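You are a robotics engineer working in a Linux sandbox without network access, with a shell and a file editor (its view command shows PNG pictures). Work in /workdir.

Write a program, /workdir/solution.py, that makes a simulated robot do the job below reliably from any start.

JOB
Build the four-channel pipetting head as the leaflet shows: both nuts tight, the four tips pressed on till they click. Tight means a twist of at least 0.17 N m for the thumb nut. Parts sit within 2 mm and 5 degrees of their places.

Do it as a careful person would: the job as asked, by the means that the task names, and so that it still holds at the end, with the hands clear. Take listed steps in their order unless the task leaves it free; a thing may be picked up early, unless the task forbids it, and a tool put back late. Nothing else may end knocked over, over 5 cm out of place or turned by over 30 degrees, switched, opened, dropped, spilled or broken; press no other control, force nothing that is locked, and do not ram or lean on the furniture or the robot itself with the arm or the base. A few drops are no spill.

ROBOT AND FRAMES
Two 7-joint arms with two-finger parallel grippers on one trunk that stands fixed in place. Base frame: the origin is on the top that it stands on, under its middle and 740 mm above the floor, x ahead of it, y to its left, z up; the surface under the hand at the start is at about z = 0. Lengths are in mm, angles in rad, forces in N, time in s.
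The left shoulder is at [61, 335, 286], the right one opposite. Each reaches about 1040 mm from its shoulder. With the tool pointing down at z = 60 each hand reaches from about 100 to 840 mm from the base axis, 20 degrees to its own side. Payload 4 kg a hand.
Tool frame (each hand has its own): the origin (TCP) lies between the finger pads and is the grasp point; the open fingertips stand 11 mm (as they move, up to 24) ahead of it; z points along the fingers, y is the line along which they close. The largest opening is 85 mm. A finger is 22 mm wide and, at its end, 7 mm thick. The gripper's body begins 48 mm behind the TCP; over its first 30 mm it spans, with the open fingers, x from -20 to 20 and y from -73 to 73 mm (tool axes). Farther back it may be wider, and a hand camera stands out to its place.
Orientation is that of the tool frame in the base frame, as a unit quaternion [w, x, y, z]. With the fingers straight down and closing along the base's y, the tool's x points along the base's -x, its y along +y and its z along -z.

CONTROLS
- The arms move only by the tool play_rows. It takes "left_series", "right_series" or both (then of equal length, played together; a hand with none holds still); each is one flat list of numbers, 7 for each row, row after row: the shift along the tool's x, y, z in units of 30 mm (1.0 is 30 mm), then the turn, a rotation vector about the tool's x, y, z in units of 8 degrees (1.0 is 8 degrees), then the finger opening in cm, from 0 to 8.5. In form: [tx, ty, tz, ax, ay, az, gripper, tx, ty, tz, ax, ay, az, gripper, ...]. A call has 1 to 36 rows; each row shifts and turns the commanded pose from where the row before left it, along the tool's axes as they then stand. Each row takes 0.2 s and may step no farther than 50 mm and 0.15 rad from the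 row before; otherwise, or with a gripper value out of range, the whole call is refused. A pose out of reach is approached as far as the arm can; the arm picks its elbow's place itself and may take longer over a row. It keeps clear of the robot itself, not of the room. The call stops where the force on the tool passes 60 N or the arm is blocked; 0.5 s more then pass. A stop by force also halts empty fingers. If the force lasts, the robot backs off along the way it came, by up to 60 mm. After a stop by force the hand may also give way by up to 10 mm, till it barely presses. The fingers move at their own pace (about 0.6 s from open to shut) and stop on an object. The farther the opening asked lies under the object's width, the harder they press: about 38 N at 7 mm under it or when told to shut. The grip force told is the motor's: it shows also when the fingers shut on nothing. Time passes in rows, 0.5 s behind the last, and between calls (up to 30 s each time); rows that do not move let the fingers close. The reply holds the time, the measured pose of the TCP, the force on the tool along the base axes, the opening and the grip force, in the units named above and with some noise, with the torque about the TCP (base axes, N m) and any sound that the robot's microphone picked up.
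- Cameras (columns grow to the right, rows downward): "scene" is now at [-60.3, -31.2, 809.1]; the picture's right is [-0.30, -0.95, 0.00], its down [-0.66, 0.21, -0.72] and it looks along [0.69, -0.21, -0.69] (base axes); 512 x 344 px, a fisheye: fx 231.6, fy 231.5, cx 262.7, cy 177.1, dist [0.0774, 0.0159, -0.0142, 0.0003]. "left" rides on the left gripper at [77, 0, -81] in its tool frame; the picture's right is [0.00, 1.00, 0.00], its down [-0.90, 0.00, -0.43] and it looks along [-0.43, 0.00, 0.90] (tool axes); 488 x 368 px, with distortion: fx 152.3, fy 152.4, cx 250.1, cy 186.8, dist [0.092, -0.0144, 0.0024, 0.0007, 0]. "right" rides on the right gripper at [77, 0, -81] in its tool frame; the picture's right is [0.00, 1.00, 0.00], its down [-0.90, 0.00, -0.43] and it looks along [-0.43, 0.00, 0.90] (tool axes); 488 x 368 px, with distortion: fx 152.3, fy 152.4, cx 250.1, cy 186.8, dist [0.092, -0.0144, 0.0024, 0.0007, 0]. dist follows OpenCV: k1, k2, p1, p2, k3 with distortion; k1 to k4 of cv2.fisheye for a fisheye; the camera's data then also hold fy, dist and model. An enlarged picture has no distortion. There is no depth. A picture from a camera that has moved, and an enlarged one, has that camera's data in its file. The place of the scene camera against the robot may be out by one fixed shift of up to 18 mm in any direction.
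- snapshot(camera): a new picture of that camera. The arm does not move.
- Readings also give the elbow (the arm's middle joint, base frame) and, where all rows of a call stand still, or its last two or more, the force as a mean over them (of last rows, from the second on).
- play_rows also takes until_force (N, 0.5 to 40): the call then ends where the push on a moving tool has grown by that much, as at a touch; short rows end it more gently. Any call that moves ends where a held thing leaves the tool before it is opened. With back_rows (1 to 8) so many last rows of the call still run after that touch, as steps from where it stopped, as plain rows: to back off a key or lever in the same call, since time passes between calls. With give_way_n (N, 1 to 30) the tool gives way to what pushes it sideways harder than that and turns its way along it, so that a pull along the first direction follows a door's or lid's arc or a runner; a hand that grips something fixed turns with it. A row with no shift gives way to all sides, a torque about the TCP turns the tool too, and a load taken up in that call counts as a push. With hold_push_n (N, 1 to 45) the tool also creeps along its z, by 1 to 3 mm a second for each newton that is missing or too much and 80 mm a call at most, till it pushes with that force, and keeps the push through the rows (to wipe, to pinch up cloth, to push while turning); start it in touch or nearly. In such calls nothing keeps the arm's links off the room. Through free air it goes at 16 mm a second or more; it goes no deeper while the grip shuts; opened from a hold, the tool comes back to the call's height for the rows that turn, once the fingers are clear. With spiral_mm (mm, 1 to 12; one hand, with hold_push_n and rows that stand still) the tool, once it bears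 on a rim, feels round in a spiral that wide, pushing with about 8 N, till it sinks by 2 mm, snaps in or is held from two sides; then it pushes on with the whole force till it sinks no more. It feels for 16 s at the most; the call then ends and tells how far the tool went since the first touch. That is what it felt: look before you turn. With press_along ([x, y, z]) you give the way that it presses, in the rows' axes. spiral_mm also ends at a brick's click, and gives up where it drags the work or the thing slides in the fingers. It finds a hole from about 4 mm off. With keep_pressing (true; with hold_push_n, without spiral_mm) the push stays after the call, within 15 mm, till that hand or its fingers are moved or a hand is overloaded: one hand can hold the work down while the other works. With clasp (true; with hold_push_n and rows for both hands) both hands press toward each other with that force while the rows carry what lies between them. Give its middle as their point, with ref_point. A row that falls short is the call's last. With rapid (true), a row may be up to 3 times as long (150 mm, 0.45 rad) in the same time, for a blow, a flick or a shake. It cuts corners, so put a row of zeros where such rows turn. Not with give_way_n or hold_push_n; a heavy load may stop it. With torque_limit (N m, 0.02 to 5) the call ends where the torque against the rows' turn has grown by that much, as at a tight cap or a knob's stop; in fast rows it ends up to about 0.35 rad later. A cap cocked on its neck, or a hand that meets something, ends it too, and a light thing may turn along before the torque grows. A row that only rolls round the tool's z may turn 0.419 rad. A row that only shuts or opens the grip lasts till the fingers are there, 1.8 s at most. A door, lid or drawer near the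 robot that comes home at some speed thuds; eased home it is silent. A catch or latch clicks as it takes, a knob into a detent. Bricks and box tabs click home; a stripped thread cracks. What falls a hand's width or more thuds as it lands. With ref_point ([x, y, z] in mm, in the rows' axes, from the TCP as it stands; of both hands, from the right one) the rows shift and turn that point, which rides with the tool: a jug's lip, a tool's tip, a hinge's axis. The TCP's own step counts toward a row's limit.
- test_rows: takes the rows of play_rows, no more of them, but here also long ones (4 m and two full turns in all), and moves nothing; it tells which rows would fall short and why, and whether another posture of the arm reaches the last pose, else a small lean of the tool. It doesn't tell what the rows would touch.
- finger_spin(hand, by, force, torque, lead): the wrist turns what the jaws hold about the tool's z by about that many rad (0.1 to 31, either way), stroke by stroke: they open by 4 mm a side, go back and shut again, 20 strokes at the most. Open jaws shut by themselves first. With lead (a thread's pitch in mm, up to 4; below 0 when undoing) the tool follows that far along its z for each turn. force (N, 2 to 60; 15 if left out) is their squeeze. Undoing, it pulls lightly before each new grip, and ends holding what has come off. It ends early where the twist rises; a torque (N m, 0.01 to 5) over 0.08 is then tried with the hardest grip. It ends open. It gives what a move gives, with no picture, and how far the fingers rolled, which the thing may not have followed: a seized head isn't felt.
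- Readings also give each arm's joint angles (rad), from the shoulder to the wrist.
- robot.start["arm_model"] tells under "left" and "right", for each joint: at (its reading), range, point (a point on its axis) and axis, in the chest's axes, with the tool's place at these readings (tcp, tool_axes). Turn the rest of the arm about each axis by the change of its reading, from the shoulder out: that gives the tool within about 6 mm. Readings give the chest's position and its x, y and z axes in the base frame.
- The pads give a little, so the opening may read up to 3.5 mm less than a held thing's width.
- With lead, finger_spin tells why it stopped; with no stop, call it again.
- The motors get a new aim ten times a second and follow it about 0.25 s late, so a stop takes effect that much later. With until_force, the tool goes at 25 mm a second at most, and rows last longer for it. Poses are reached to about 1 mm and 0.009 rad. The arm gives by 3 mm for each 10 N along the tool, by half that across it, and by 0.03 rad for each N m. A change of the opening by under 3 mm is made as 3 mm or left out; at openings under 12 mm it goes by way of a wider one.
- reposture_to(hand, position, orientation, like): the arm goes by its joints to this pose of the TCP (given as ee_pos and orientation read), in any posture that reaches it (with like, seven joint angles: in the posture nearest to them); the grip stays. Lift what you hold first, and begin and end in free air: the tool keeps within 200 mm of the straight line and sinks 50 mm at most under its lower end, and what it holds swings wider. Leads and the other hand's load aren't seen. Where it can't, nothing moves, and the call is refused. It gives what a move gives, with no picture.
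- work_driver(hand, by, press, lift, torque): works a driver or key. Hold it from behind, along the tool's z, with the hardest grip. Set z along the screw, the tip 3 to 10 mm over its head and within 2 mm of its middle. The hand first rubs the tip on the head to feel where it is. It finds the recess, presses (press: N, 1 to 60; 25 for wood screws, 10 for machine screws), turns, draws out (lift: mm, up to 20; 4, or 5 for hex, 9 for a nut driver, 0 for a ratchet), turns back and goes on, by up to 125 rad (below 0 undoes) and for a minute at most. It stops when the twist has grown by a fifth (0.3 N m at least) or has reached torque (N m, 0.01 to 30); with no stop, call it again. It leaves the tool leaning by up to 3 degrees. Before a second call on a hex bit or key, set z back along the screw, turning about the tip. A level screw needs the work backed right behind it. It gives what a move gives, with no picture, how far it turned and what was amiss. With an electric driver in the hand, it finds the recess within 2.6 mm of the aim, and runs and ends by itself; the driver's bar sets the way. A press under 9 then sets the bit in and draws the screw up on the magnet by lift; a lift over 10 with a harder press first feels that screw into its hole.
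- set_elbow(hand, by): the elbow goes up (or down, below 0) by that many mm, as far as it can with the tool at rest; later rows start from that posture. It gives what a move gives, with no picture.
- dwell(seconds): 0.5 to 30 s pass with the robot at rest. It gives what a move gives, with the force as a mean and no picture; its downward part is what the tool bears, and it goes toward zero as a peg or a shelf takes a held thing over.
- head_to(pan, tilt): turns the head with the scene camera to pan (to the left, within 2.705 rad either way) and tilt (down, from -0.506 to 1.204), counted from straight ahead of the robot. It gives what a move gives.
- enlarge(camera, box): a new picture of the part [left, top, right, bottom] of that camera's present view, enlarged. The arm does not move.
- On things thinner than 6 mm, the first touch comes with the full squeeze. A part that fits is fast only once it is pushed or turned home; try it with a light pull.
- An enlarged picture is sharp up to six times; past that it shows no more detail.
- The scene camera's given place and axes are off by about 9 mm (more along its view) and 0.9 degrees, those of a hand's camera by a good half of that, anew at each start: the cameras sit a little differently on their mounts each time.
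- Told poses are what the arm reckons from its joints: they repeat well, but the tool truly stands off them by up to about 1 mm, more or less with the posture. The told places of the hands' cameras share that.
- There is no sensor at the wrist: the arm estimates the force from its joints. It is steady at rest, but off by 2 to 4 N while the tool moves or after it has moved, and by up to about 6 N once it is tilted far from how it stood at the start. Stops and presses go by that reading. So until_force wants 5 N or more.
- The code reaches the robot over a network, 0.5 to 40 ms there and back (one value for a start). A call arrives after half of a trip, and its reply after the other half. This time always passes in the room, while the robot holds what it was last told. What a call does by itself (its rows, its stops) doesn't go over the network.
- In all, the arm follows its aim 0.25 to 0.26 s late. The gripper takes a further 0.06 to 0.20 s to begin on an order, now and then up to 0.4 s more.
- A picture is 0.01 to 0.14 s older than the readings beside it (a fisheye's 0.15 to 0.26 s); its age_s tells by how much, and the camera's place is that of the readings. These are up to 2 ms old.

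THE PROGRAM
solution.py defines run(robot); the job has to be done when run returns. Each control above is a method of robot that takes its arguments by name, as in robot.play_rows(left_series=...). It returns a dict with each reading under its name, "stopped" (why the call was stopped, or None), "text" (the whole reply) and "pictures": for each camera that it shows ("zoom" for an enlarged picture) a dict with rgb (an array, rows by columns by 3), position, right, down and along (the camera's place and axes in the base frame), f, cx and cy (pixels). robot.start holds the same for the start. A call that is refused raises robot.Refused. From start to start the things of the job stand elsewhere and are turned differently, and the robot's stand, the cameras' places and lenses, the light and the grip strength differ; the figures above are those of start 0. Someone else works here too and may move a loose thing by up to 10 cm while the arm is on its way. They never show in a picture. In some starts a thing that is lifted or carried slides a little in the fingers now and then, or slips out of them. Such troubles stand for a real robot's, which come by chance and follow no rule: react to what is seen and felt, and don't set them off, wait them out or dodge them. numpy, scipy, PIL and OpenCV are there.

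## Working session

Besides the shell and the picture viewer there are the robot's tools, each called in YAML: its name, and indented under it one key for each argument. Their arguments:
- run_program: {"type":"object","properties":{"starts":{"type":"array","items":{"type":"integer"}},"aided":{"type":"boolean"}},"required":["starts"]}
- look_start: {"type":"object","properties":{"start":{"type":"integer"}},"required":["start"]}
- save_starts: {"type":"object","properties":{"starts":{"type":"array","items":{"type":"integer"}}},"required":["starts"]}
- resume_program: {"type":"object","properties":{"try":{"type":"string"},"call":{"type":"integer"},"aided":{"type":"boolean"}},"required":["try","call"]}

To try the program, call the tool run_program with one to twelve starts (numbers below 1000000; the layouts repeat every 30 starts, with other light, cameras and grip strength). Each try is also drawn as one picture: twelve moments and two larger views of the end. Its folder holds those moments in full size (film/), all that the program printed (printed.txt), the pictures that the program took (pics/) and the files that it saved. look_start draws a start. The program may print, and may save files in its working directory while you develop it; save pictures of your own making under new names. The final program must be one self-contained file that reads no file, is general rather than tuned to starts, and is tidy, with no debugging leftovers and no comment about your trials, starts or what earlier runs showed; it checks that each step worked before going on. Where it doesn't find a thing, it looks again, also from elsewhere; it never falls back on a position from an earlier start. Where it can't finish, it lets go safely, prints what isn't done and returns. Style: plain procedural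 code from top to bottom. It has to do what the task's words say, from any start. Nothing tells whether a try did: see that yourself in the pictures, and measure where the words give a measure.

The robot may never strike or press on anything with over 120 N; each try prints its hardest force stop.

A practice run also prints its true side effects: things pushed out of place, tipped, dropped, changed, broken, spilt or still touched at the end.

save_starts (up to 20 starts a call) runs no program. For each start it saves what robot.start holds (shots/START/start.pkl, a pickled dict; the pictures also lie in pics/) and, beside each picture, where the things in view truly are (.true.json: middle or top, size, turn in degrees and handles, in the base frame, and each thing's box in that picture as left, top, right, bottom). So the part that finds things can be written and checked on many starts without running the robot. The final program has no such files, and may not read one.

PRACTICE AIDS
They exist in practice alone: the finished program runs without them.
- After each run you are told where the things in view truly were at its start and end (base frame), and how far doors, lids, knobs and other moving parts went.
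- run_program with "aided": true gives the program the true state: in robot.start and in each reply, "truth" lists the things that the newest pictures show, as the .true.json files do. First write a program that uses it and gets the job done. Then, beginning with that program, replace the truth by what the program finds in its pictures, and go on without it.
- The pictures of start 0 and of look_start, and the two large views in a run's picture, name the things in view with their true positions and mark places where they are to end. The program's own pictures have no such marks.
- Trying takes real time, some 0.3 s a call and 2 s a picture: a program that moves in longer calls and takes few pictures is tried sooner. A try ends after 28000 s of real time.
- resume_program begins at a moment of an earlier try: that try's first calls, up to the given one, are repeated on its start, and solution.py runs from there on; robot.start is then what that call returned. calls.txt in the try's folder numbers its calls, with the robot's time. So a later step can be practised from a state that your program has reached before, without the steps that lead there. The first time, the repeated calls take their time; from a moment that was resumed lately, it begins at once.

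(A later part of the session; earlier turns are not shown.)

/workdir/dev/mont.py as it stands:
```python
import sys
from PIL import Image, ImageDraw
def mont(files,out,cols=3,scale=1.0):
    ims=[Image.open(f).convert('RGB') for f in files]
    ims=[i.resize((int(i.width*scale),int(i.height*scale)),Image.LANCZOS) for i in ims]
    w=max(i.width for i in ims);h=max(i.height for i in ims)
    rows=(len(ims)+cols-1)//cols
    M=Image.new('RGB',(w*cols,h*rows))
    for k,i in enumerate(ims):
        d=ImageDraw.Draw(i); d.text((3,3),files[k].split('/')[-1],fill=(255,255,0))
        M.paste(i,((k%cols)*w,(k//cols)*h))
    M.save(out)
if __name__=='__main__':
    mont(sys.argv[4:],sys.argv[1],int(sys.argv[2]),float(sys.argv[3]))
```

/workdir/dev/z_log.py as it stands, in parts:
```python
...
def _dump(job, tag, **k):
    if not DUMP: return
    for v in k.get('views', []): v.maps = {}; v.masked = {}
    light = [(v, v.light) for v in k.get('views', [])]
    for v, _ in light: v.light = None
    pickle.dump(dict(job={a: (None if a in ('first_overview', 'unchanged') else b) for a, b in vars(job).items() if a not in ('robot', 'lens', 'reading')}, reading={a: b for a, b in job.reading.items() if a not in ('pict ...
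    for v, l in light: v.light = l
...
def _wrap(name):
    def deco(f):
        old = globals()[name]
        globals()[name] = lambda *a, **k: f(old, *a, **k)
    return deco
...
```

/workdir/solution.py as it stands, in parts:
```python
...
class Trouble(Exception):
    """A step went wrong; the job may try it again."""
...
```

```bash
cd /workdir && P=runs/037_start204/pics; python3 dev/mont.py /tmp/m1.jpg 3 0.9 $P/203_zoom.png $P/206_zoom.png $P/217_zoom.png $P/225_zoom.png $P/239_zoom.png $P/242_zoom.png $P/248_zoom.png $P/262_zoom.png $P/276_zoom.png $P/290_zoom.png $P/293_zoom.png; cat dev/z_log.py | head -120; cat dev/mkres.py; cat dev/z_res.py
```

```text
# ======== dev instrumentation
import os, time, pickle
os.makedirs('dbg', exist_ok=True)
np.set_printoptions(precision=2, suppress=True, linewidth=250)
_D = SimpleNamespace(n=0, truth=[], job=None, t0=time.time(), calls=0, fits=[], f=open('log.txt', 'w'))
_NM = {'piston': 'piston', 'ring': 'seal ring', 'cylinder': 'cylinder', 'guide': 'guide plate', 'clamp': 'clamp plate', 'tip': 'pipette tip', 'nut': 'thumb nut'}
def _log(*a):
    print('%6.1f c%d' % (_D.job.reading.get('clock', 0) if _D.job else 0, _D.calls), *a, file=_D.f, flush=True)
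_print = print
def print(*a, **k):
    _print(*a, **k)
    if 'file' not in k: _log('PRINT', *a)
def _show(job, views, items, tag, scale=1.0):
    ims = []
    for view in views:
        im = (255 * (view.rgb / 255.) ** .7).astype('u1')
        if tag.startswith('upd'): im[view.hidden > 0] //= np.array([1, 1, 2], 'u1')
        for kind, pose in items:
            if kind in ('table', 'robot', 'stand'): continue
            if apply(inverse(camera_pose(job, view)), pose[:3, 3])[2] < 30: continue
            for u, v in project(job, view, placed_outline(job, view, kind, pose, 6)[0]):
                if 0 <= u < im.shape[1] - 2 and 0 <= v < im.shape[0] - 2: im[int(v):int(v) + 2, int(u):int(u) + 2] = (255, 0, 255)
        ims.append(im)
    _D.n += 1
    name = 'dbg/%03d_%s.jpg' % (_D.n, tag)
    cv2.imwrite(name, np.hstack([cv2.resize(i, ims[0].shape[1::-1]) for i in ims])[..., ::-1], [1, 88])
    return name[4:]
def _true(kind, pose):
    m = middle_of(kind, pose)
    c = [(size_of(m - t['centre']), t) for t in _D.truth if t['name'] == _NM.get(kind)]
    if not c: return ''
    t = min(c, key=lambda e: e[0])[1]
    return f"TRUE d={m - t['centre']} tilt {t.get('tilt')}"
def _dump(job, tag, **k):
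    if not DUMP: return
    for v in k.get('views', []): v.maps = {}; v.masked = {}
    light = [(v, v.light) for v in k.get('views', [])]
    for v, _ in light: v.light = None
    pickle.dump(dict(job={a: (None if a in ('first_overview', 'unchanged') else b) for a, b in vars(job).items() if a not in ('robot', 'lens', 'reading')}, reading={a: b for a, b in job.reading.items() if a not in ('pictures', 'truth')}, truth=_D.truth, **k), open('dbg/%03d_%s.pkl' % (_D.n + 1, tag), 'wb'))
    for v, l in light: v.light = l
DUMP = True
class _Robot:
    def __init__(s, r): s._r = r; s.start = r.start; s.Refused = r.Refused
    def __getattr__(s, name):
        def call(**k):
            _D.calls += 1
            try: out = getattr(s._r, name)(**k)
            except s.Refused as e:
                _log('REFUSED', name, str(e)[:200]); raise
            if out.get('truth'): _D.truth = out['truth']
            text = out.get('text', '')
            heard = [l for l in text.split('\n') if 'heard' in l]
            if heard or out.get('stopped') and 'as much as was asked' not in out['stopped']: _log('   ', name, 'stopped:', out.get('stopped'), *heard)
            if name == 'test_rows' and 'short' in text: _log('    test_rows', text[:260].replace('\n', ' '))
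            if name in ('finger_spin', 'set_elbow', 'reposture_to'):
                h = k['hand']; _log('   ', name, h, out['clock'], np.array(out.get(h + '_joint angles')), out.get(h + '_ee_pos'), *[l for l in text.split('\n') if l.startswith(('fingers', 'strokes'))])
            return out
        return call
def _wrap(name):
    def deco(f):
        old = globals()[name]
        globals()[name] = lambda *a, **k: f(old, *a, **k)
    return deco
@_wrap('begin')
def _(old, robot):
    _D.job = old(_Robot(robot)); return _D.job
@_wrap('fit')
def _(old, job, views, kind, pose, free, *a, **k):
    if k.get('calibrate'): _dump(job, 'calib', views=views, pose=pose)
    out = old(job, views, kind, pose, free, *a, **k); _D.last = (views, kind, out); _D.fits = _D.fits[-8:] + [out]
    if k.get('calibrate'):
        c = job.correction[views[0].camera]
        _log('calib', views[0].camera, '%.2f' % out[0], out[1][:3, 3], '%.4f' % heading(out[1][:2, 0]), c[:3, 3], turn_of(c) * 1000, _show(job, views, [(kind, out[1])], 'calib'))
    return out
@_wrap('strike_off')
def _(old, job, view):
    before = list(job.things); _dump(job, 'ovw', views=[view]); _D.before = before; old(job, view)
@_wrap('find_missing')
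def _(old, job, view, least):
    before = getattr(_D, 'before', None) or list(job.things); _D.before = None; t0 = time.time()
    if view.camera != 'scene': _dump(job, 'upd', views=[view])
    old(job, view, least)
    _log('update', view.camera, least, 'masked' if job.unchanged else '', 'gone', [(t.kind, t.pose[:3, 3]) for t in before if not any(t is u for u in job.things)], 'missing', missing(job), _show(job, [view], [(t.kind, t.pose) for t in job.things], 'upd'), '%.0fs' % (time.time() - t0))
    new = [t for t in job.things if not any(t is u for u in before)]
    if len(new) < 8:
        for t in new: _log('    new', t.kind, t.pose[:3, 3], 'tilt %.2f' % tilt_of(t.pose), _true(t.kind, t.pose))
@_wrap('nudge')
def _(old, job, thing):
    _log('NUDGE', thing.kind, thing.pose[:3, 3]); _dump(job, 'nudge', thing=thing); return old(job, thing)
@_wrap('locate')
def _(old, job, views, thing):
    _dump(job, 'loc', views=views, thing=thing); s, p = old(job, views, thing)
    _log('locate', thing.kind, views[0].camera, '%.2f' % s, p[:3, 3], 'tilt %.2f' % tilt_of(p), 'moved', middle_of(thing.kind, p) - middle_of(thing.kind, thing.pose), _true(thing.kind, p), _show(job, views, [(thing.kind, p)], 'loc'))
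    return s, p
@_wrap('slid_hold')
def _(old, job, views, knocked):
    k, hold, tool = job.held.kind, job.held.hold, measured(job, job.held.hand); _dump(job, 'held', views=views, hold=hold)
    _D.fits = []; r = old(job, views, knocked); s, h = best_of(_D.fits)
    _log('  held', len(views), '%.2f' % search(job, views, k, [hold], 0.9, axes=np.eye(3)[:2])[0][0], '%.2f' % s, 'd', h[:3, 3] - hold[:3, 3], 'dlean %.3f' % (lean_of(h) - lean_of(hold)), 'open', job.reading[job.held.hand + '_opening'], _true(k, tool @ hold), _show(job, views, [(k, h)], 'held'))
    return r
@_wrap('check_hold')
def _(old, job, knocked):
    b = job.held.hold; r = old(job, knocked)
    if r: _log('  SLID', job.held.hold[:3, 3] - b[:3, 3], '%.3f' % (lean_of(job.held.hold) - lean_of(b)))
    return r
@_wrap('move')
def _(old, job, hand, path, rest=0):
    try: old(job, hand, path, rest)
    except Trouble:
        _log('  MOVEFAIL', hand, 'at', measured(job, hand)[:3, 3], 'goal', path[-1][:3, 3], turn_of(inverse(path[-1]) @ measured(job, hand)), np.array(job.reading[hand + '_joint angles']), [l for l in job.reading['text'].split('\n') if not l.startswith(('left_', 'right_', 'chest', 'head', 'clock'))]); raise
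@_wrap('grasp')
def _(old, job, thing, hand, pose):
    h = inverse(pose) @ thing.pose
    _log('grasp', thing.kind, hand, 'hold', h[:3, 3], 'lean %.2f tilt %.2f roll %.2f strain %.2f' % (lean_of(h), np.pi - tilt_of(pose), roll_of(hand, pose), strain(hand, pose)))
    return old(job, thing, hand, pose)
@_wrap('feel_toward')
def _(old, job, hand, goal, force, *a):
    r = old(job, hand, goal, force, *a); m = measured(job, hand)
# usage: mkres.py dump.pkl > dev/z_state.py ; embeds a job state and gives resume_job(robot)
import sys,pickle,base64,glob,zlib
D=pickle.load(open(glob.glob(sys.argv[1])[0],'rb'))
print("import base64, zlib\n_STATE = pickle.loads(zlib.decompress(base64.b64decode(%r)))" % base64.b64encode(zlib.compress(pickle.dumps(D['job']))))
print('''def resume_job(robot):
    r = _Robot(robot)
    job = SimpleNamespace(**_STATE, robot=r, raised_at=None) if 'raised_at' not in _STATE else SimpleNamespace(**_STATE, robot=r)
    job.reading = robot.dwell(seconds=0.5); _D.job = job
    job.lens = {c: robot.snapshot(camera=c)['pictures'][c] for c in ('left', 'right', 'scene')}
    job.aim = {h: measured(job, h) for h in HANDS}
    job.opening = {h: job.reading[h + '_opening'] for h in HANDS}
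    return job
''')
def run(robot):
    job = resume_job(robot)
    view = overview(job); job.first_overview = SimpleNamespace(light=view.light.astype(np.float16), hidden=view.hidden * 0)
    try:
        fit_part(job, 'nut', 78.0); tighten(job, job.things[-1], 78.0)
    except Trouble as t: print('Stopped', t)
    clear_the_hands(job)
```

View /tmp/m1.jpg

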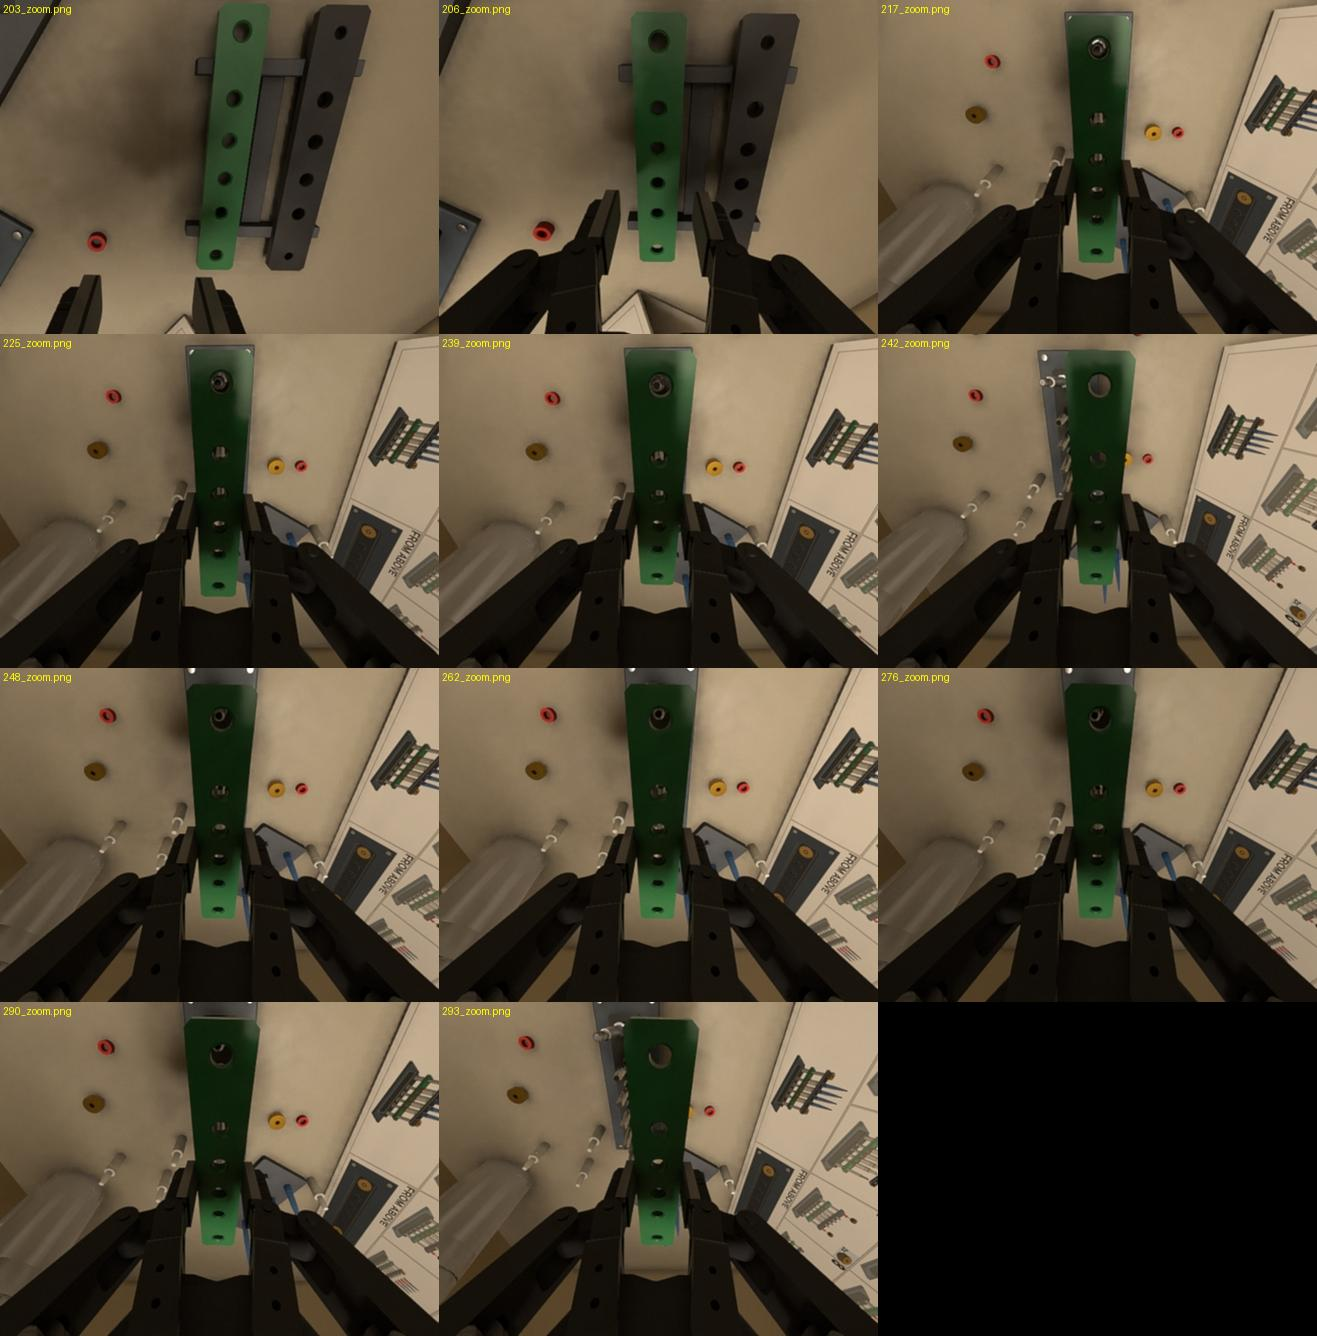

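```bash
cd /workdir && sed -n 226,545p solution.py; sed -n 120,200p dev/z_log.py; cat dev/b.sh; cat dev/lg.sh
```

```text
    return [thing for thing in things_of(job, kind) if thing.seen_by]


# ---------------------------------------------------------------- the arms and the room they need

def arm_shape(hand, position, pointing):
    """With the elbow up: the way from the shoulder to the wrist, and the forearm's direction."""
    reach = position - WRIST_TO_TCP * pointing - SHOULDER[hand]
    span = size_of(reach)
    bend = np.arccos(np.clip((span ** 2 - UPPER_ARM ** 2 - FOREARM ** 2) / (2 * UPPER_ARM * FOREARM), -1, 1))
    slope = np.arccos(reach[..., 2] / span) + np.arctan2(UPPER_ARM * np.sin(bend), FOREARM + UPPER_ARM * np.cos(bend))
    return reach, unit(reach * [1, 1, 0]) * np.sin(slope)[..., None] + UP * np.cos(slope)[..., None]


def roll_of(hand, poses):
    """The last joint's angle: 0 where the camera is on the outside of the wrist's bend."""
    forearm = arm_shape(hand, poses[..., :3, 3], poses[..., :3, 2])[1]
    return np.arctan2((forearm * poses[..., :3, 1]).sum(-1), (forearm * poses[..., :3, 0]).sum(-1))


def tool_pose(hand, position, roll, pointing=-UP):
    position, pointing = np.array(position, float), unit(np.array(pointing, float))
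    aside = unit(np.cross(pointing, arm_shape(hand, position, pointing)[1]))
    pose = np.eye(4)
    pose[:3] = np.column_stack([np.cross(aside, pointing), aside, pointing, position])
    return pose @ spin(-roll)


def strain(hand, poses):
    """How near the poses lie to the arm's limits: 0 where it is at ease, 1 or more where it cannot go."""
    pointing = poses[..., :3, 2]
    reach, forearm = arm_shape(hand, poses[..., :3, 3], pointing)
    kink = np.arccos(np.clip((forearm * pointing).sum(-1), -1, 1))
    twist = np.arccos(np.clip((unit(np.cross(forearm, pointing)) * unit(np.cross(UP, reach))).sum(-1), -1, 1))
    span, level_span, roll = size_of(reach), size_of(reach[..., :2]), np.abs(roll_of(hand, poses))
    return np.max([np.zeros_like(span), (320 - span) / 65, (span - 620) / 100, (220 - level_span) / 120,
                   (kink - 1.7) / 0.28, (0.6 - kink) / 0.35, (twist - 1.0) / 0.9, roll - 1.7], axis=0)


def fingertip(opening):
    return np.interp(opening, (16, 30, 45, 85), (24.2, 23.4, 22, 11))


@lru_cache(None)
def gripper_balls(opening):
    """The gripper and the wrist as balls (x, y, z, radius) in the tool frame."""
    inner, tip = opening / 2, fingertip(opening - 10)
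    finger = [(x, inner + 3.2, z, 3.2) for x in (-7.8, -2.6, 2.6, 7.8) for z in np.linspace(tip - 3.2, -10, 6)]
    finger += [(x, inner + y, tip, 0) for x in (-11, 11) for y in (0, 6.5)]
    finger += [(x, inner + 13, z, 0) for x in (-8, 8) for z in np.linspace(tip - 7, -19, 6)]
    finger += [(0, inner + 6.5, z, 6.5) for z in np.linspace(tip - 12, -19, 4)]
    finger += [(0, inner + 6, -32, 15), (0, inner + 19, -32, 15), (0, inner + 22, -52, 20), (0, 50, -70, 21),
               (0, 25, -67, 20), (0, 20, -90, 27), (63, 30, -153, 23)]
    finger += [(-43, 4, -95, 13), (-43, 4, -108, 13), (-55, 5, -83, 0), *[(-55, 15, z, 0) for z in (-83, -101, -120)]]
    middle = [(0, 0, -67, 20), (0, 0, -120, 43), (0, 0, -155, 45), (82, 0, -98, 25), (55, 0, -115, 20),
              (63, 0, -153, 23), *[(0, 0, z, 55) for z in (-200, -245, -290, -325)]]
    return np.vstack([finger, np.array(finger) * [1, -1, 1, 1], middle])


def part_balls(kind, hold):
    """A held part as balls in the tool frame."""
    if kind not in PROFILE:
        balls = np.array([(x, y, 4, 4) for x in np.linspace(-88, 88, 23) for y in (-11, 11)])
    else:
        balls = np.array([(0, 0, z, radius) for *_, radius, foot, top in SOLIDS[kind]
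                          for z in np.linspace(foot, top, 4)])
        balls[:, 2] = np.clip(balls[:, 2], balls[:, 3], height_of(kind) - balls[:, 3])
    return np.column_stack([apply(hold, balls[:, :3]), balls[:, 3]])


def arm_links(job, hand):
    """An arm as it stands, as things."""
    tool = measured(job, hand)
    joints = [SHOULDER[hand], np.array(job.reading[hand + "_elbow"]), apply(tool, -WRIST_TO_TCP * UP), tool[:3, 3]]
    links = []
    for start, end, radius in zip(joints, joints[1:], (65, 55, 80)):
        along = unit(end - start)
        pose = frame(start, unit(np.cross(UP, along)) * np.arccos(np.clip(along[2], -1, 1)))
        links.append(SimpleNamespace(kind="robot", pose=pose, seen_by=None,
                                     solids=[(0, 0, 0, 0, radius, -30, size_of(end - start) + 30)]))
    return links


def gaps(things, poses, balls, most=30.0):
    """For each solid of the things near by and each pose of the balls, the least gap between them."""
    points = (np.einsum("nij,kj->nki", poses[:, :3, :3], balls[:, :3]) + poses[:, None, :3, 3]).reshape(-1, 3)
    radii = np.tile(balls[:, 3], len(poses))
    low, high = points.T - radii - most, points.T + radii + most
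    least = [np.full(len(poses), most)]
    for thing in things:
        margin = 25.0 if thing.kind == "wall" else 1.5 if thing.seen_by else 0.0
        corners = apply(thing.pose, np.vstack([rim_of(solid) for solid in thing.solids]))
        within = (low < corners.max(axis=0)[:, None] + margin) & (high > corners.min(axis=0)[:, None] - margin)
        near = np.flatnonzero(within[0] & within[1] & within[2])
        local = apply(inverse(thing.pose), points[near])
        for x, y, length, width, radius, foot, top in thing.solids if len(near) else ():
            over = np.abs(local[:, :2] - [x, y]) - [length, width]
            side = size_of(np.maximum(over, 0)) + np.minimum(over.max(axis=1), 0) - radius - margin
            end = np.maximum(foot - local[:, 2], local[:, 2] - top)
            outside, inside = np.hypot(np.maximum(side, 0), np.maximum(end, 0)), np.minimum(np.maximum(side, end), 0)
            gap = np.full(len(points), most)
            gap[near] = outside + inside - radii[near]
            least.append(gap.reshape(len(poses), len(balls)).min(axis=1))
    return np.array(least)


def room_at(things, points, most=30.0):
    """How far each point lies from the nearest of the things."""
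    return gaps(things, shifted(np.tile(np.eye(4), (len(points), 1, 1)), points), np.zeros((1, 4)), most).min(axis=0)


# ---------------------------------------------------------------- moving the hands

def measured(job, hand):
    w, x, y, z = job.reading[hand + "_orientation"]
    return frame(job.reading[hand + "_ee_pos"], Rotation.from_quat([x, y, z, w]).as_rotvec())


def series(job, hand, path):
    rows, at = [], job.aim[hand]
    for pose in path:
        step = inverse(at) @ pose
        rows += [*(step[:3, 3] / 30), *(turn_of(step) / np.radians(8)), job.opening[hand] / 10]
        at = pose
    return {hand + "_series": [float(value) for value in rows]}


def play(job, hand, path, rest=0, **options):
    """Plays a row for each pose, then still rows. Tells why the robot stopped, or None."""
    path = list(path) + [path[-1] if len(path) else job.aim[hand]] * rest
    for first in range(0, len(path), 36):
        part = path[first:first + 36]
        job.reading = job.robot.play_rows(**series(job, hand, part), **options)
        job.aim[hand] = part[-1]
        if job.reading["stopped"] or options.keys() & {"hold_push_n", "give_way_n"}:
            job.aim[hand] = measured(job, hand)
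            return job.reading["stopped"]
    return None


def steps(start, end, step):
    """Poses along a straight way, in even steps."""
    whole = inverse(start) @ end
    count = int(np.ceil(max(size_of(whole[:3, 3]) / step, size_of(turn_of(whole)) / 0.05, 0.1)))
    return [blend(start, end, (index + 1) / count) for index in range(count)]


def swing(hand, start, end, step=36.0, turn=0.11):
    """Poses along a straight way, gently begun and ended, on which the last joint turns evenly."""
    first, last = [np.array([*pose[:3, 3], *pose[:3, 2], roll_of(hand, pose)]) for pose in (start, end)]
    shares = np.linspace(0, 1, 13)
    marks = [tool_pose(hand, at[:3], at[6], at[3:6]) for at in first + shares[:, None] * (last - first)]
    legs = [inverse(one) @ other for one, other in zip(marks, marks[1:])]
    effort = np.cumsum([0] + [max(size_of(leg[:3, 3]) / step, size_of(turn_of(leg)) / turn, 1e-3) for leg in legs])
    paces = np.cumsum([0.4, *[1] * int(effort[-1]), 0.6, *[0.25] * int(effort[-1] > 0.5)])
    shares = np.interp(paces / paces[-1] * effort[-1], effort, shares)
    return [tool_pose(hand, at[:3], at[6], at[3:6]) for at in first + shares[:, None] * (last - first)]


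def move(job, hand, path, rest=0):
    """Goes along a path through free air and checks that the hand has arrived."""
    stopped = play(job, hand, path, rest)
    for allowed in (3, 3, 7):
        off = inverse(path[-1]) @ measured(job, hand)
        if not stopped and size_of(off[:3, 3]) < allowed and size_of(turn_of(off)) < allowed / 100:
            job.aim[hand] = blend(path[-1], measured(job, hand), 0.4 if rest else 0.0)
            return
        stopped = stopped or play(job, hand, [], 3)
    job.aim[hand] = measured(job, hand)
    raise Trouble(f"the {hand} hand did not get to {np.round(path[-1][:3, 3])} ({stopped or 'out of reach'})")


def feel_toward(job, hand, goal, force, step=3.0):
    """Goes slowly toward the goal till it touches something. Tells how far short of it the hand has stayed."""
    if size_of(goal[:3, 3] - job.aim[hand][:3, 3]) > 0.2:
        play(job, hand, steps(job.aim[hand], goal, step), until_force=force)
    return size_of(goal[:3, 3] - measured(job, hand)[:3, 3])


def set_fingers(job, hand, opening):
    job.opening[hand] = opening
    play(job, hand, [], 3)
    return job.reading[hand + "_opening"]


def other_hand(hand):
    return HANDS[1 - HANDS.index(hand)]


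def load_of(job, hand):
    """The gripper and what it holds, as balls."""
    held = job.held and job.held.hand == hand
    return np.vstack([gripper_balls(job.opening[hand]), *([part_balls(job.held.kind, job.held.hold)] if held else [])])


def clearance(job, hand, poses):
    """The room that the hand has at each pose, and the elbow from the walls. Less is needed from the robot, which
    keeps clear of itself."""
    poses, load = np.array(poses), load_of(job, hand)
    reach, forearm = arm_shape(hand, poses[:, :3, 3], poses[:, :3, 2])
    elbow = room_at(things_of(job, "wall"), SHOULDER[hand] + reach - FOREARM * forearm, 60.0) - 30
    robot = gaps(things_of(job, "robot") + arm_links(job, other_hand(hand)), poses, load).min(axis=0) * 4 + 16
    return np.min([*gaps([thing for thing in job.things if thing.kind != "robot"], poses, load), robot, elbow], axis=0)


def arch(job, hand, start, goal):
    """The lowest way that goes up, across and down with room to spare, or None. A long way also stays over
    whatever part may stand unnoticed on the table."""
    lowest = min(start[2, 3], goal[2, 3])
    if size_of((goal - start)[:2, 3]) > 110:
        lowest = max(lowest, 90 + load_of(job, hand)[:, 2:].sum(axis=1).max())
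    for height in range(int(lowest), 470, 20):
        corners = [start, *[shifted(pose, max(0, height - pose[2, 3]) * UP) for pose in (start, goal)], goal]
        across = np.array([corners[1], *swing(hand, corners[1], corners[2], 12.0, 0.07)])
        share = np.minimum(np.arange(len(across)), np.arange(len(across))[::-1])
        at_ease = strain(hand, across).max() < max(1.08, strain(hand, start) + 0.05)
        if at_ease and np.all(clearance(job, hand, across) > np.minimum(4 + 3 * share, 20)):
            ends = (start, corners[1]), (goal, corners[2])
            upright = [clearance(job, hand, [low, *steps(low, high, 8.0)]) for low, high in ends]
            if all(room.min() > min(1.0, room[0] - 1.0) for room in upright):
                return [pose for one, other in zip(corners, corners[1:]) if not np.allclose(one, other, atol=1e-3)
                        for pose in swing(hand, one, other)] or [goal]
    return None


def way_out(job, hand, pose):
    """The pose a little to one side of this one from which the hand can rise most freely."""
    asides = [shifted(pose, 90 * toward(yaw) + 15 * UP) for yaw in all_round(12)]
    columns = [np.array([shifted(aside, rise * UP) for rise in range(0, 200, 20)]) for aside in asides]
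    columns.sort(key=lambda column: 25 * strain(hand, column).max() - clearance(job, hand, column).min())
    return next((column[0] for column in columns[:6] if arch(job, hand, pose, column[0])), pose)


def robot_agrees(job, hand, path):
    """Asks the robot whether its joints and its own body let the hand follow a path."""
    marks = path[::-1][::int(np.ceil(len(path) / 36))][::-1]
    try:
        return "would fall short" not in job.robot.test_rows(**series(job, hand, marks))["text"]
    except job.robot.Refused:
        return True


def route(job, hand, goal, beyond=None):
    """A free path to the goal, from which the hand can also go straight on to the pose beyond; or None.
    It leaves the parking pose by the ready pose, and tight corners sideways."""
    if goal is not job.ready[hand]:
        park(job, other_hand(hand))
    if is_parked(job, hand):
        start, lead = job.ready[hand], swing(hand, job.aim[hand], job.ready[hand])
    else:
        raise_elbow(job, hand)
        start, lead = job.aim[hand], []
    for detour in (None, [], [job.ready[hand]]):
        stops = [] if detour is None else [way_out(job, hand, start), *detour, way_out(job, hand, goal)]
        legs = [arch(job, hand, *ends) for ends in zip([start, *stops], [*stops, goal])]
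        if all(legs):
            path = sum(legs, lead)
            if robot_agrees(job, hand, path + (steps(goal, beyond, 15.0) if beyond is not None else [])):
                return path
    return None


def raise_elbow(job, hand):
    """Brings the elbow back up if it has drifted aside of the upright plane through the shoulder and the wrist."""
    tool = measured(job, hand)
    aside = unit(np.cross(UP, arm_shape(hand, tool[:3, 3], tool[:3, 2])[0]))
    if abs((job.reading[hand + "_elbow"] - SHOULDER[hand]) @ aside) > 130 and job.aim[hand] is not job.raised_at:
        job.reading = job.robot.set_elbow(hand=hand, by=200)
        job.aim[hand] = job.raised_at = measured(job, hand)


def is_parked(job, hand):
    return size_of(job.aim[hand][:3, 3] - job.parking[hand][:3, 3]) < 20


def travel(job, hand, goal, rest=3):
    path = route(job, hand, goal)
    if path is None:
        raise Trouble(f"the {hand} hand has no free way to {np.round(goal[:3, 3])}")
    move(job, hand, path, rest)


def unwind(job, hand, goal):
    """Takes an arm by its joints to a pose in free air, into the posture that has the elbow up."""
    x, y, z, w = Rotation.from_matrix(goal[:3, :3]).as_quat()
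    like = [-SIDE[hand] * float(heading(goal[:3, 3] - SHOULDER[hand])), 0, 0, 1.4, 0, 1.3, 0]
    job.reading = job.robot.reposture_to(hand=hand, position=goal[:3, 3].tolist(), like=like,
                                         orientation=[float(part) for part in (w, x, y, z)])
    job.aim[hand] = measured(job, hand)


def park(job, hand):
    """Takes an arm out of the way; one that is stuck first feels its way back and up."""
    if is_parked(job, hand):
        return
    try:
        travel(job, hand, job.ready[hand], 0)
    except Trouble:
        feel_toward(job, hand, job.aim[hand] @ frame(-40 * UP), 15, 5.0)
        feel_toward(job, hand, shifted(job.aim[hand], max(0, 380 - job.aim[hand][2, 3]) * UP), 15, 5.0)
        job.aim[hand] = measured(job, hand)
        if job.aim[hand][2, 3] < 280:
            raise
        unwind(job, hand, job.ready[hand])
    unwind(job, hand, job.parking[hand])


def raise_the_arms(job):
    """Parks both arms high over the table, each toward where its hand began, since no wall stands that way."""
    bearings = {hand: heading(job.aim[hand][:3, 3] - SHOULDER[hand]) for hand in HANDS}
    crowding = max(0, bearings["right"] - bearings["left"] - 0.8) / 2
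    for hand in HANDS:
        around = frame(SHOULDER[hand] * [1, 1, 0], (bearings[hand] + SIDE[hand] * crowding) * UP)
        job.parking[hand] = tool_pose(hand, apply(around, (460, 0, 810)), 0, around[:3, :3] @ (1, 0, -0.3))
        job.ready[hand] = tool_pose(hand, apply(around, (330, 0, 380)), 0)
        move(job, hand, steps(job.aim[hand], shifted(job.aim[hand], max(1, 380 - job.aim[hand][2, 3]) * UP), 20))
        unwind(job, hand, job.ready[hand])
        move(job, hand, swing(hand, job.aim[hand], job.parking[hand]))
# ---------------------------------------------------------------- pictures

    r = old(job, hand, goal, force, *a); m = measured(job, hand)
    _log('  feel', force, 'touch' if job.reading['stopped'] else '', 'off', m[:3, 3] - goal[:3, 3], 'F', job.reading[hand + '_ft_force'], 'foot %.1f' % foot_height(job) if job.held else '')
    return r
@_wrap('score_at')
def _(old, job, hand, kind, seat, reach):
    r = old(job, hand, kind, seat, reach); views, _, (s, p) = _D.last; _dump(job, 'seat', views=views, kind=kind, seat=seat)
    _log('seat', kind, '%.2f' % s, p[:3, 3] - seat[:3, 3], _true(kind, seat), _show(job, views, [(kind, p)], 'seat'), 'real %.0f' % (time.time() - _D.t0))
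    return r
@_wrap('tighten')
def _(old, job, nut, place):
    try: old(job, nut, place)
    finally: _log('tightened', nut.pose[:3, 3], _true('nut', nut.pose))
@_wrap('set_down')
def _(old, job, goals):
    old(job, goals); t = job.things[-1]; _log('set_down', t.kind, t.pose[:3, 3], '%.2f' % tilt_of(t.pose))
@_wrap('best_plan')
def _(old, job, thing, seat=None):
    t = time.time(); p = old(job, thing, seat)
    if p is None or not p.direct or time.time() - t > 3: _log('  plan', thing.kind, thing.pose[:3, 3], p and (p.hand, round(p.cost, 1), p.direct), '%.0fs' % (time.time() - t))
    return p
@_wrap('leaning_tips')
def _(old, job, hand):
    r = old(job, hand); views = _D.last[0]; _dump(job, 'tips', views=views)
    for (s, p), place in zip(_D.fits[-4:], CHANNELS):
        seat = seat_of(job.base[hand], 'tip', place)
        _log('  tip', '%.2f' % s, middle_of('tip', p) - middle_of('tip', seat), 'tilt %.1f' % np.degrees(tilt_of(p)), _true('tip', p))
    _log('leaning', len(r), hand, _show(job, views, [('tip', p) for s, p in _D.fits[-4:]], 'tips'))
    return r
#!/bin/bash
cat "$@" > /workdir/solution.py
#!/bin/bash
# lg.sh run from to
awk -v a=$2 -v b=$3 '$1+0>=a && $1+0<=b' runs/$1/log.txt | grep -v reposture | cut -c1-${4:-190}
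```

```bash
cd /workdir && diff -r src old/src_036 && cat > dev/z_stop.py <<'EOF'

@_wrap('fit_part')
def _(old, job, kind, place):
    if kind == 'ring': raise Trouble('practice ends here')
    _dump(job, 'part_' + kind); return old(job, kind, place)
EOF
dev/b.sh src/*.py dev/z_log.py dev/z_stop.py && python3 -c "import ast;ast.parse(open('solution.py').read())"
```

```text
(no output)
```

run_program:
  starts: [204]
  aided: true

```text
start 204: the program ran to its end; ended at 448 s after 292 calls; force stops 0; side effects: none; picture: runs/038_start204/film.png
truly, at the start (base frame, mm): piston middle [292.0, 191.0, 46.0], turned 85.0 degrees; seal ring middle [420.0, -7.0, 5.0], turned -169.0 degrees; cylinder middle [268.0, -219.0, 32.0], turned 85.0 degrees; piston middle [288.0, 149.0, 46.0], turned 85.0 degrees; seal ring middle [212.0, -4.0, 5.0], turned 163.0 degrees; cylinder middle [492.0, -309.0, 32.0], turned 38.0 degrees; piston middle [285.0, 107.0, 46.0], turned 85.0 degrees; seal ring middle [449.0, -185.0, 5.0], turned -71.0 degrees; cylinder middle [161.0, -254.0, 32.0], turned -101.0 degrees; piston middle [282.0, 65.0, 46.0], turned 85.0 degrees; seal ring middle [194.0, -85.0, 5.0], turned -93.0 degrees; cylinder middle [234.0, -291.0, 32.0], turned -61.0 degrees; guide plate middle [461.0, 112.0, 18.0], turned -55.0 degrees; clamp plate middle [510.0, 146.0, 18.0], turned -55.0 degrees; pipette tip middle [447.0, -314.0, 54.0], turned 56.0 degrees; pipette tip middle [424.0, -349.0, 54.0], turned 56.0 degrees
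truly, at the end (base frame, mm): piston middle [330.0, -158.0, 62.0], turned 96.0 degrees; seal ring middle [420.0, -7.0, 5.0], turned -169.0 degrees; cylinder middle [268.0, -219.0, 32.0], turned 85.0 degrees; piston middle [330.0, -104.0, 62.0], turned 89.0 degrees; seal ring middle [212.0, -4.0, 5.0], turned 163.0 degrees; cylinder middle [492.0, -309.0, 32.0], turned 38.0 degrees; piston middle [330.0, -131.0, 62.0], turned 101.0 degrees; seal ring middle [449.0, -185.0, 5.0], turned -71.0 degrees; cylinder middle [161.0, -254.0, 32.0], turned -101.0 degrees; piston middle [330.0, -185.0, 62.0], turned 90.0 degrees; seal ring middle [194.0, -85.0, 5.0], turned -93.0 degrees; cylinder middle [234.0, -291.0, 32.0], turned -61.0 degrees; guide plate middle [534.0, -344.0, 67.0], turned 180.0 degrees; clamp plate middle [510.0, 146.0, 18.0], turned -55.0 degrees; pipette tip middle [447.0, -314.0, 54.0], turned 57.0 degrees; pipette tip middle [423.0, -349.0, 54.0], turned 57.0 degrees
Trying again: the guide plate does not go in.
Trying again: the guide plate cannot be put there as it is held.
Trying again: the guide plate cannot be put there as it is held.
Trying again: the guide plate cannot be put there as it is held.
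Trying again: the guide plate cannot be put there as it is held.
Trying again: the guide plate cannot be put there as it is held.
Trying again: the guide plate cannot be put there as it is held.
Trying again: the guide plate cannot be put there as it is held.
Trying again: the guide plate cannot be put there as it is held.
Trying again: the guide plate cannot be put there as it is held.
Trying again: the guide plate cannot be put there as it is held.
Trying again: the guide plate cannot be put there as it is held.
Trying again: the guide plate cannot be put there as it is held.
Trying again: the guide plate cannot be put there as it is held.
Trying again: the guide plate cannot be put there as it is held.
Trying again: the guide plate cannot be put there as it is held.
Stopped: a guide plate could not be found. Not done: guide plate, seal ring, seal ring, seal ring, seal ring, cylinder, cylinder, cylinder, cylinder, clamp plate, thumb nut, thumb nut, tip, tip, tip, tip
```

```bash
cd /workdir && md5sum solution.py old/solution_036.py && ls runs/038_start204 && grep -v reposture runs/038_start204/log.txt | cut -c1-230 | tail -110
```

```text
30e8543f82cd89e091315808d2718101  solution.py
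9341660af5983877da60c21f79d0d34a  old/solution_036.py
calls.txt
dbg
film
film.png
log.txt
pics
printed.txt
solution.py
  66.8 c42 calib left 0.81 [ 330.42 -145.48    0.  ] -1.5722 [ 0.08 -5.5   1.66] [10.34  3.62  0.82] 001_calib.jpg
 107.2 c63 calib right 0.80 [ 330.24 -144.73    0.  ] -1.5925 [ 3.02 -0.37 -6.15] [ 7.42 -1.83 -1.18] 002_calib.jpg
 114.1 c81 update scene 0.45  gone [] missing [] 003_upd.jpg 34s
 154.4 c88 locate piston right 0.45 [288.67 148.96   4.  ] tilt 0.00 moved [-3.16  0.29  0.  ] TRUE d=[ 0.67 -0.04 -0.5 ] tilt 0 004_loc.jpg
 154.4 c89 grasp piston right hold [ 0.   0.  82.2] lean -0.00 tilt 0.00 roll 0.16 strain 0.00
 159.0 c92   feel 9  off [-0.67  0.44  1.1 ] F [-0.5, -0.2, 1.4] 
 167.2 c98   held 1 0.53 0.52 d [-0.02  0.24 -0.73] dlean 0.000 open 7.9 TRUE d=[ 0.6  -0.14 -0.3 ] tilt 0 005_held.jpg
 171.9 c100   feel 9  off [-0.45  0.79  2.2 ] F [-1.5, -1.6, 7.9] foot 19.7
 176.0 c103 seat piston 0.60 [-0.89 -0.45  0.04] TRUE d=[ 1.12 -0.24 -0.5 ] tilt 0 006_seat.jpg real 307
 181.9 c110 locate piston right 0.44 [285.23 106.94   4.  ] tilt 0.00 moved [ 0.4 -0.2  0. ] TRUE d=[ 0.23 -0.06 -0.5 ] tilt 0 007_loc.jpg
 181.9 c111 grasp piston right hold [ 0.   0.  82.2] lean -0.00 tilt 0.00 roll 0.19 strain 0.00
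 186.5 c114   feel 9  off [0.67 0.36 0.8 ] F [1.0, 0.6, 1.3] 
 194.3 c120   held 1 0.57 0.56 d [-0.01  0.18 -0.79] dlean 0.000 open 7.9 TRUE d=[ 0.05 -0.08 -0.1 ] tilt 0 008_held.jpg
 199.1 c122   feel 9  off [-0.54  0.41  2.2 ] F [-0.4, 0.3, 8.3] foot 19.7
 203.3 c125 seat piston 0.52 [-0.34 -0.18 -0.11] TRUE d=[ 0.53 -0.24 -0.5 ] tilt 0 009_seat.jpg real 362
 209.8 c132 locate piston right 0.53 [291.97 190.77   4.  ] tilt 0.00 moved [-0.19  0.94  0.  ] TRUE d=[-0.03 -0.23 -0.5 ] tilt 0 010_loc.jpg
 209.8 c133 grasp piston right hold [ 0.   0.  82.2] lean -0.00 tilt 0.00 roll 0.33 strain 0.00
 214.3 c136   feel 9  off [0.83 0.23 0.4 ] F [0.3, -0.6, 2.0] 
 222.8 c142   held 1 0.52 0.51 d [-0.02 -0.   -0.32] dlean 0.000 open 7.9 TRUE d=[ 0.37 -0.55  0.6 ] tilt 0 011_held.jpg
 227.5 c144   feel 9  off [-0.05  0.24  2.5 ] F [-0.9, -0.1, 7.7] foot 20.0
 231.6 c147 seat piston 0.52 [ 0.   -0.68 -0.09] TRUE d=[-0.06 -0.23 -0.5 ] tilt 0 012_seat.jpg real 405
 237.7 c154 locate piston right 0.56 [281.95  65.18   4.  ] tilt 0.00 moved [0.56 0.06 0.  ] TRUE d=[-0.05  0.18 -0.5 ] tilt 0 013_loc.jpg
 237.7 c155 grasp piston right hold [ 0.   0.  82.2] lean -0.00 tilt 0.00 roll 0.42 strain 0.00
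 242.2 c158   feel 9  off [-0.15  0.02  0.7 ] F [0.1, -0.9, 1.3] 
 250.4 c164   held 1 0.48 0.44 d [-0.02  0.13 -0.7 ] dlean 0.000 open 7.9 TRUE d=[0.59 0.42 0.3 ] tilt 0 014_held.jpg
 255.5 c166   feel 9 touch off [-0.37  0.5   2.5 ] F [-0.1, -1.8, 2.7] foot 20.0
 259.3 c169 seat piston 0.51 [ 0.67 -0.36 -0.02] TRUE d=[-0.64 -0.22 -0.5 ] tilt 0 015_seat.jpg real 456
 266.4 c176 locate guide right 0.78 [461.77 111.95  14.  ] tilt 0.00 moved [-1.56  2.74  0.  ] TRUE d=[ 0.77 -0.05  0.  ] tilt 0 016_loc.jpg
 266.4 c177 grasp guide right hold [ 0.   0.  22.4] lean -0.00 tilt 0.00 roll 1.32 strain 0.00
 270.6 c180   feel 9  off [ 0.33 -0.05  0.5 ] F [-0.7, 0.4, 1.8] 
 279.5 c186   held 1 0.55 0.54 d [-0.    0.09  1.12] dlean 0.000 open 30.1 TRUE d=[ 0.1  -1.44  0.2 ] tilt 0 017_held.jpg
 284.2 c188   feel 9 touch off [-0.23 -0.43 59.1 ] F [-0.5, -0.9, 1.9] foot 118.6
 287.5 c193   held 1 0.55 0.56 d [ 0.7   0.14 -0.  ] dlean 0.006 open 30.1 TRUE d=[ 0.08 -1.07 -0.3 ] tilt 0 018_held.jpg
 292.3 c195   feel 9 touch off [-0.43 -0.73 59.  ] F [0.1, -2.0, 1.7] foot 118.5
 297.1 c198   feel 9 touch off [ 0.26  1.   81.7 ] F [0.4, 0.2, 1.5] foot 141.2
 302.4 c201   feel 9 touch off [ 0.03 -1.13 62.1 ] F [0.1, -1.9, -0.4] foot 121.6
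 305.6 c206   held 1 0.57 0.61 d [ 0.91  0.09 -0.17] dlean 0.013 open 30.1 TRUE d=[ 0.28 -0.71 -0.3 ] tilt 1 019_held.jpg
 309.6 c208   feel 9 touch off [ 1.13 -0.46 69.7 ] F [2.6, -2.4, 2.0] foot 129.2
 315.1 c211   feel 9 touch off [-0.13  0.84 67.7 ] F [1.4, -0.3, 0.6] foot 127.2
 320.6 c214   feel 9 touch off [-1.3   1.57 67.9 ] F [0.1, 2.8, -0.4] foot 127.4
 323.7 c219   held 1 0.32 0.58 d [-0.28 -0.11  0.3 ] dlean -0.144 open 30.1 TRUE d=[ 0.05 -1.   -0.6 ] tilt 10 020_held.jpg
 325.8 c222   held 2 0.31 0.59 d [-0.16 -0.04  0.25] dlean -0.146 open 30.1 TRUE d=[-0.1 -1.1  0.5] tilt 10 021_held.jpg
 328.0 c224   SLID [-0.16  0.    0.25] -0.146
 331.3 c228   held 1 0.57 0.58 d [ 0.3  -0.21 -0.06] dlean -0.015 open 30.1 TRUE d=[ 0.07 -0.38 -0.61] tilt 2 022_held.jpg
 336.8 c230   feel 9 touch off [-1.03 -0.58 47.39] F [-2.1, -0.2, 0.7] foot 106.9
 342.0 c233   feel 9 touch off [ 1.51 -0.4  81.19] F [-0.3, -1.9, 4.6] foot 140.7
 345.9 c236   feel 9 touch off [-0.1   0.15 81.59] F [0.6, 0.1, 2.8] foot 141.1
 348.5 c241   held 1 0.54 0.50 d [ 0.46 -0.43 -0.66] dlean 0.012 open 30.1 TRUE d=[ 0.42 -0.67 -0.57] tilt 1 023_held.jpg
 352.6 c243   feel 9 touch off [ 1.03  0.74 69.09] F [1.1, -0.6, 2.1] foot 128.6
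 357.8 c246   feel 9 touch off [ 0.16  0.68 69.89] F [1.8, 1.9, 1.7] foot 129.4
 363.8 c249   feel 9 touch off [-0.53  1.24 58.09] F [1.5, 3.2, -0.6] foot 117.6
 367.2 c254   held 1 0.61 0.57 d [ 0.74 -0.27 -0.57] dlean 0.011 open 30.1 TRUE d=[ 0.15 -0.76 -0.93] tilt 0 024_held.jpg
 371.3 c256   feel 9 touch off [-0.96 -1.16 69.99] F [0.1, -0.6, 2.3] foot 129.5
 372.6 c257 PRINT Trying again: the guide plate does not go in.
 380.4 c261 PRINT Trying again: the guide plate cannot be put there as it is held.
 382.0 c262 PRINT Trying again: the guide plate cannot be put there as it is held.
 383.6 c263 PRINT Trying again: the guide plate cannot be put there as it is held.
 385.1 c264 PRINT Trying again: the guide plate cannot be put there as it is held.
 386.7 c265 PRINT Trying again: the guide plate cannot be put there as it is held.
 388.3 c266 PRINT Trying again: the guide plate cannot be put there as it is held.
 389.9 c267 PRINT Trying again: the guide plate cannot be put there as it is held.
 391.5 c268 PRINT Trying again: the guide plate cannot be put there as it is held.
 393.1 c269 PRINT Trying again: the guide plate cannot be put there as it is held.
 394.6 c270 PRINT Trying again: the guide plate cannot be put there as it is held.
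 396.2 c271 PRINT Trying again: the guide plate cannot be put there as it is held.
 397.8 c272 PRINT Trying again: the guide plate cannot be put there as it is held.
 399.4 c273 PRINT Trying again: the guide plate cannot be put there as it is held.
 401.0 c274 PRINT Trying again: the guide plate cannot be put there as it is held.
 402.5 c275 PRINT Trying again: the guide plate cannot be put there as it is held.
 402.5 c275 PRINT Stopped: a guide plate could not be found. Not done: guide plate, seal ring, seal ring, seal ring, seal ring, cylinder, cylinder, cylinder, cylinder, clamp plate, thumb nut, thumb nut, tip, tip, tip, tip
 440.7 c284   feel 9  off [ 10.8   -0.7  337.87] F [0.1, -2.9, 0.9] foot 337.9
 440.7 c285     play_rows stopped: None heard: thud
 446.4 c289   MOVEFAIL right at [ 527.4 -340.   347.1] goal [ 476.78 -338.28   20.18] [ 0.   -0.03  0.  ] [-1.83 -0.32 -1.44  2.53  0.64 -0.81 -0.68] ["right joints allow a turn about the tool's z of: [2.793, -4.712]"]
 446.4 c290     set_elbow right 447.7 [-1.83 -0.19 -1.56  2.53  0.45 -0.73 -0.45] [527.3, -340.0, 347.1]
 447.7 c292 REFUSED play_rows row 28 steps farther than a row can; nothing moved
```

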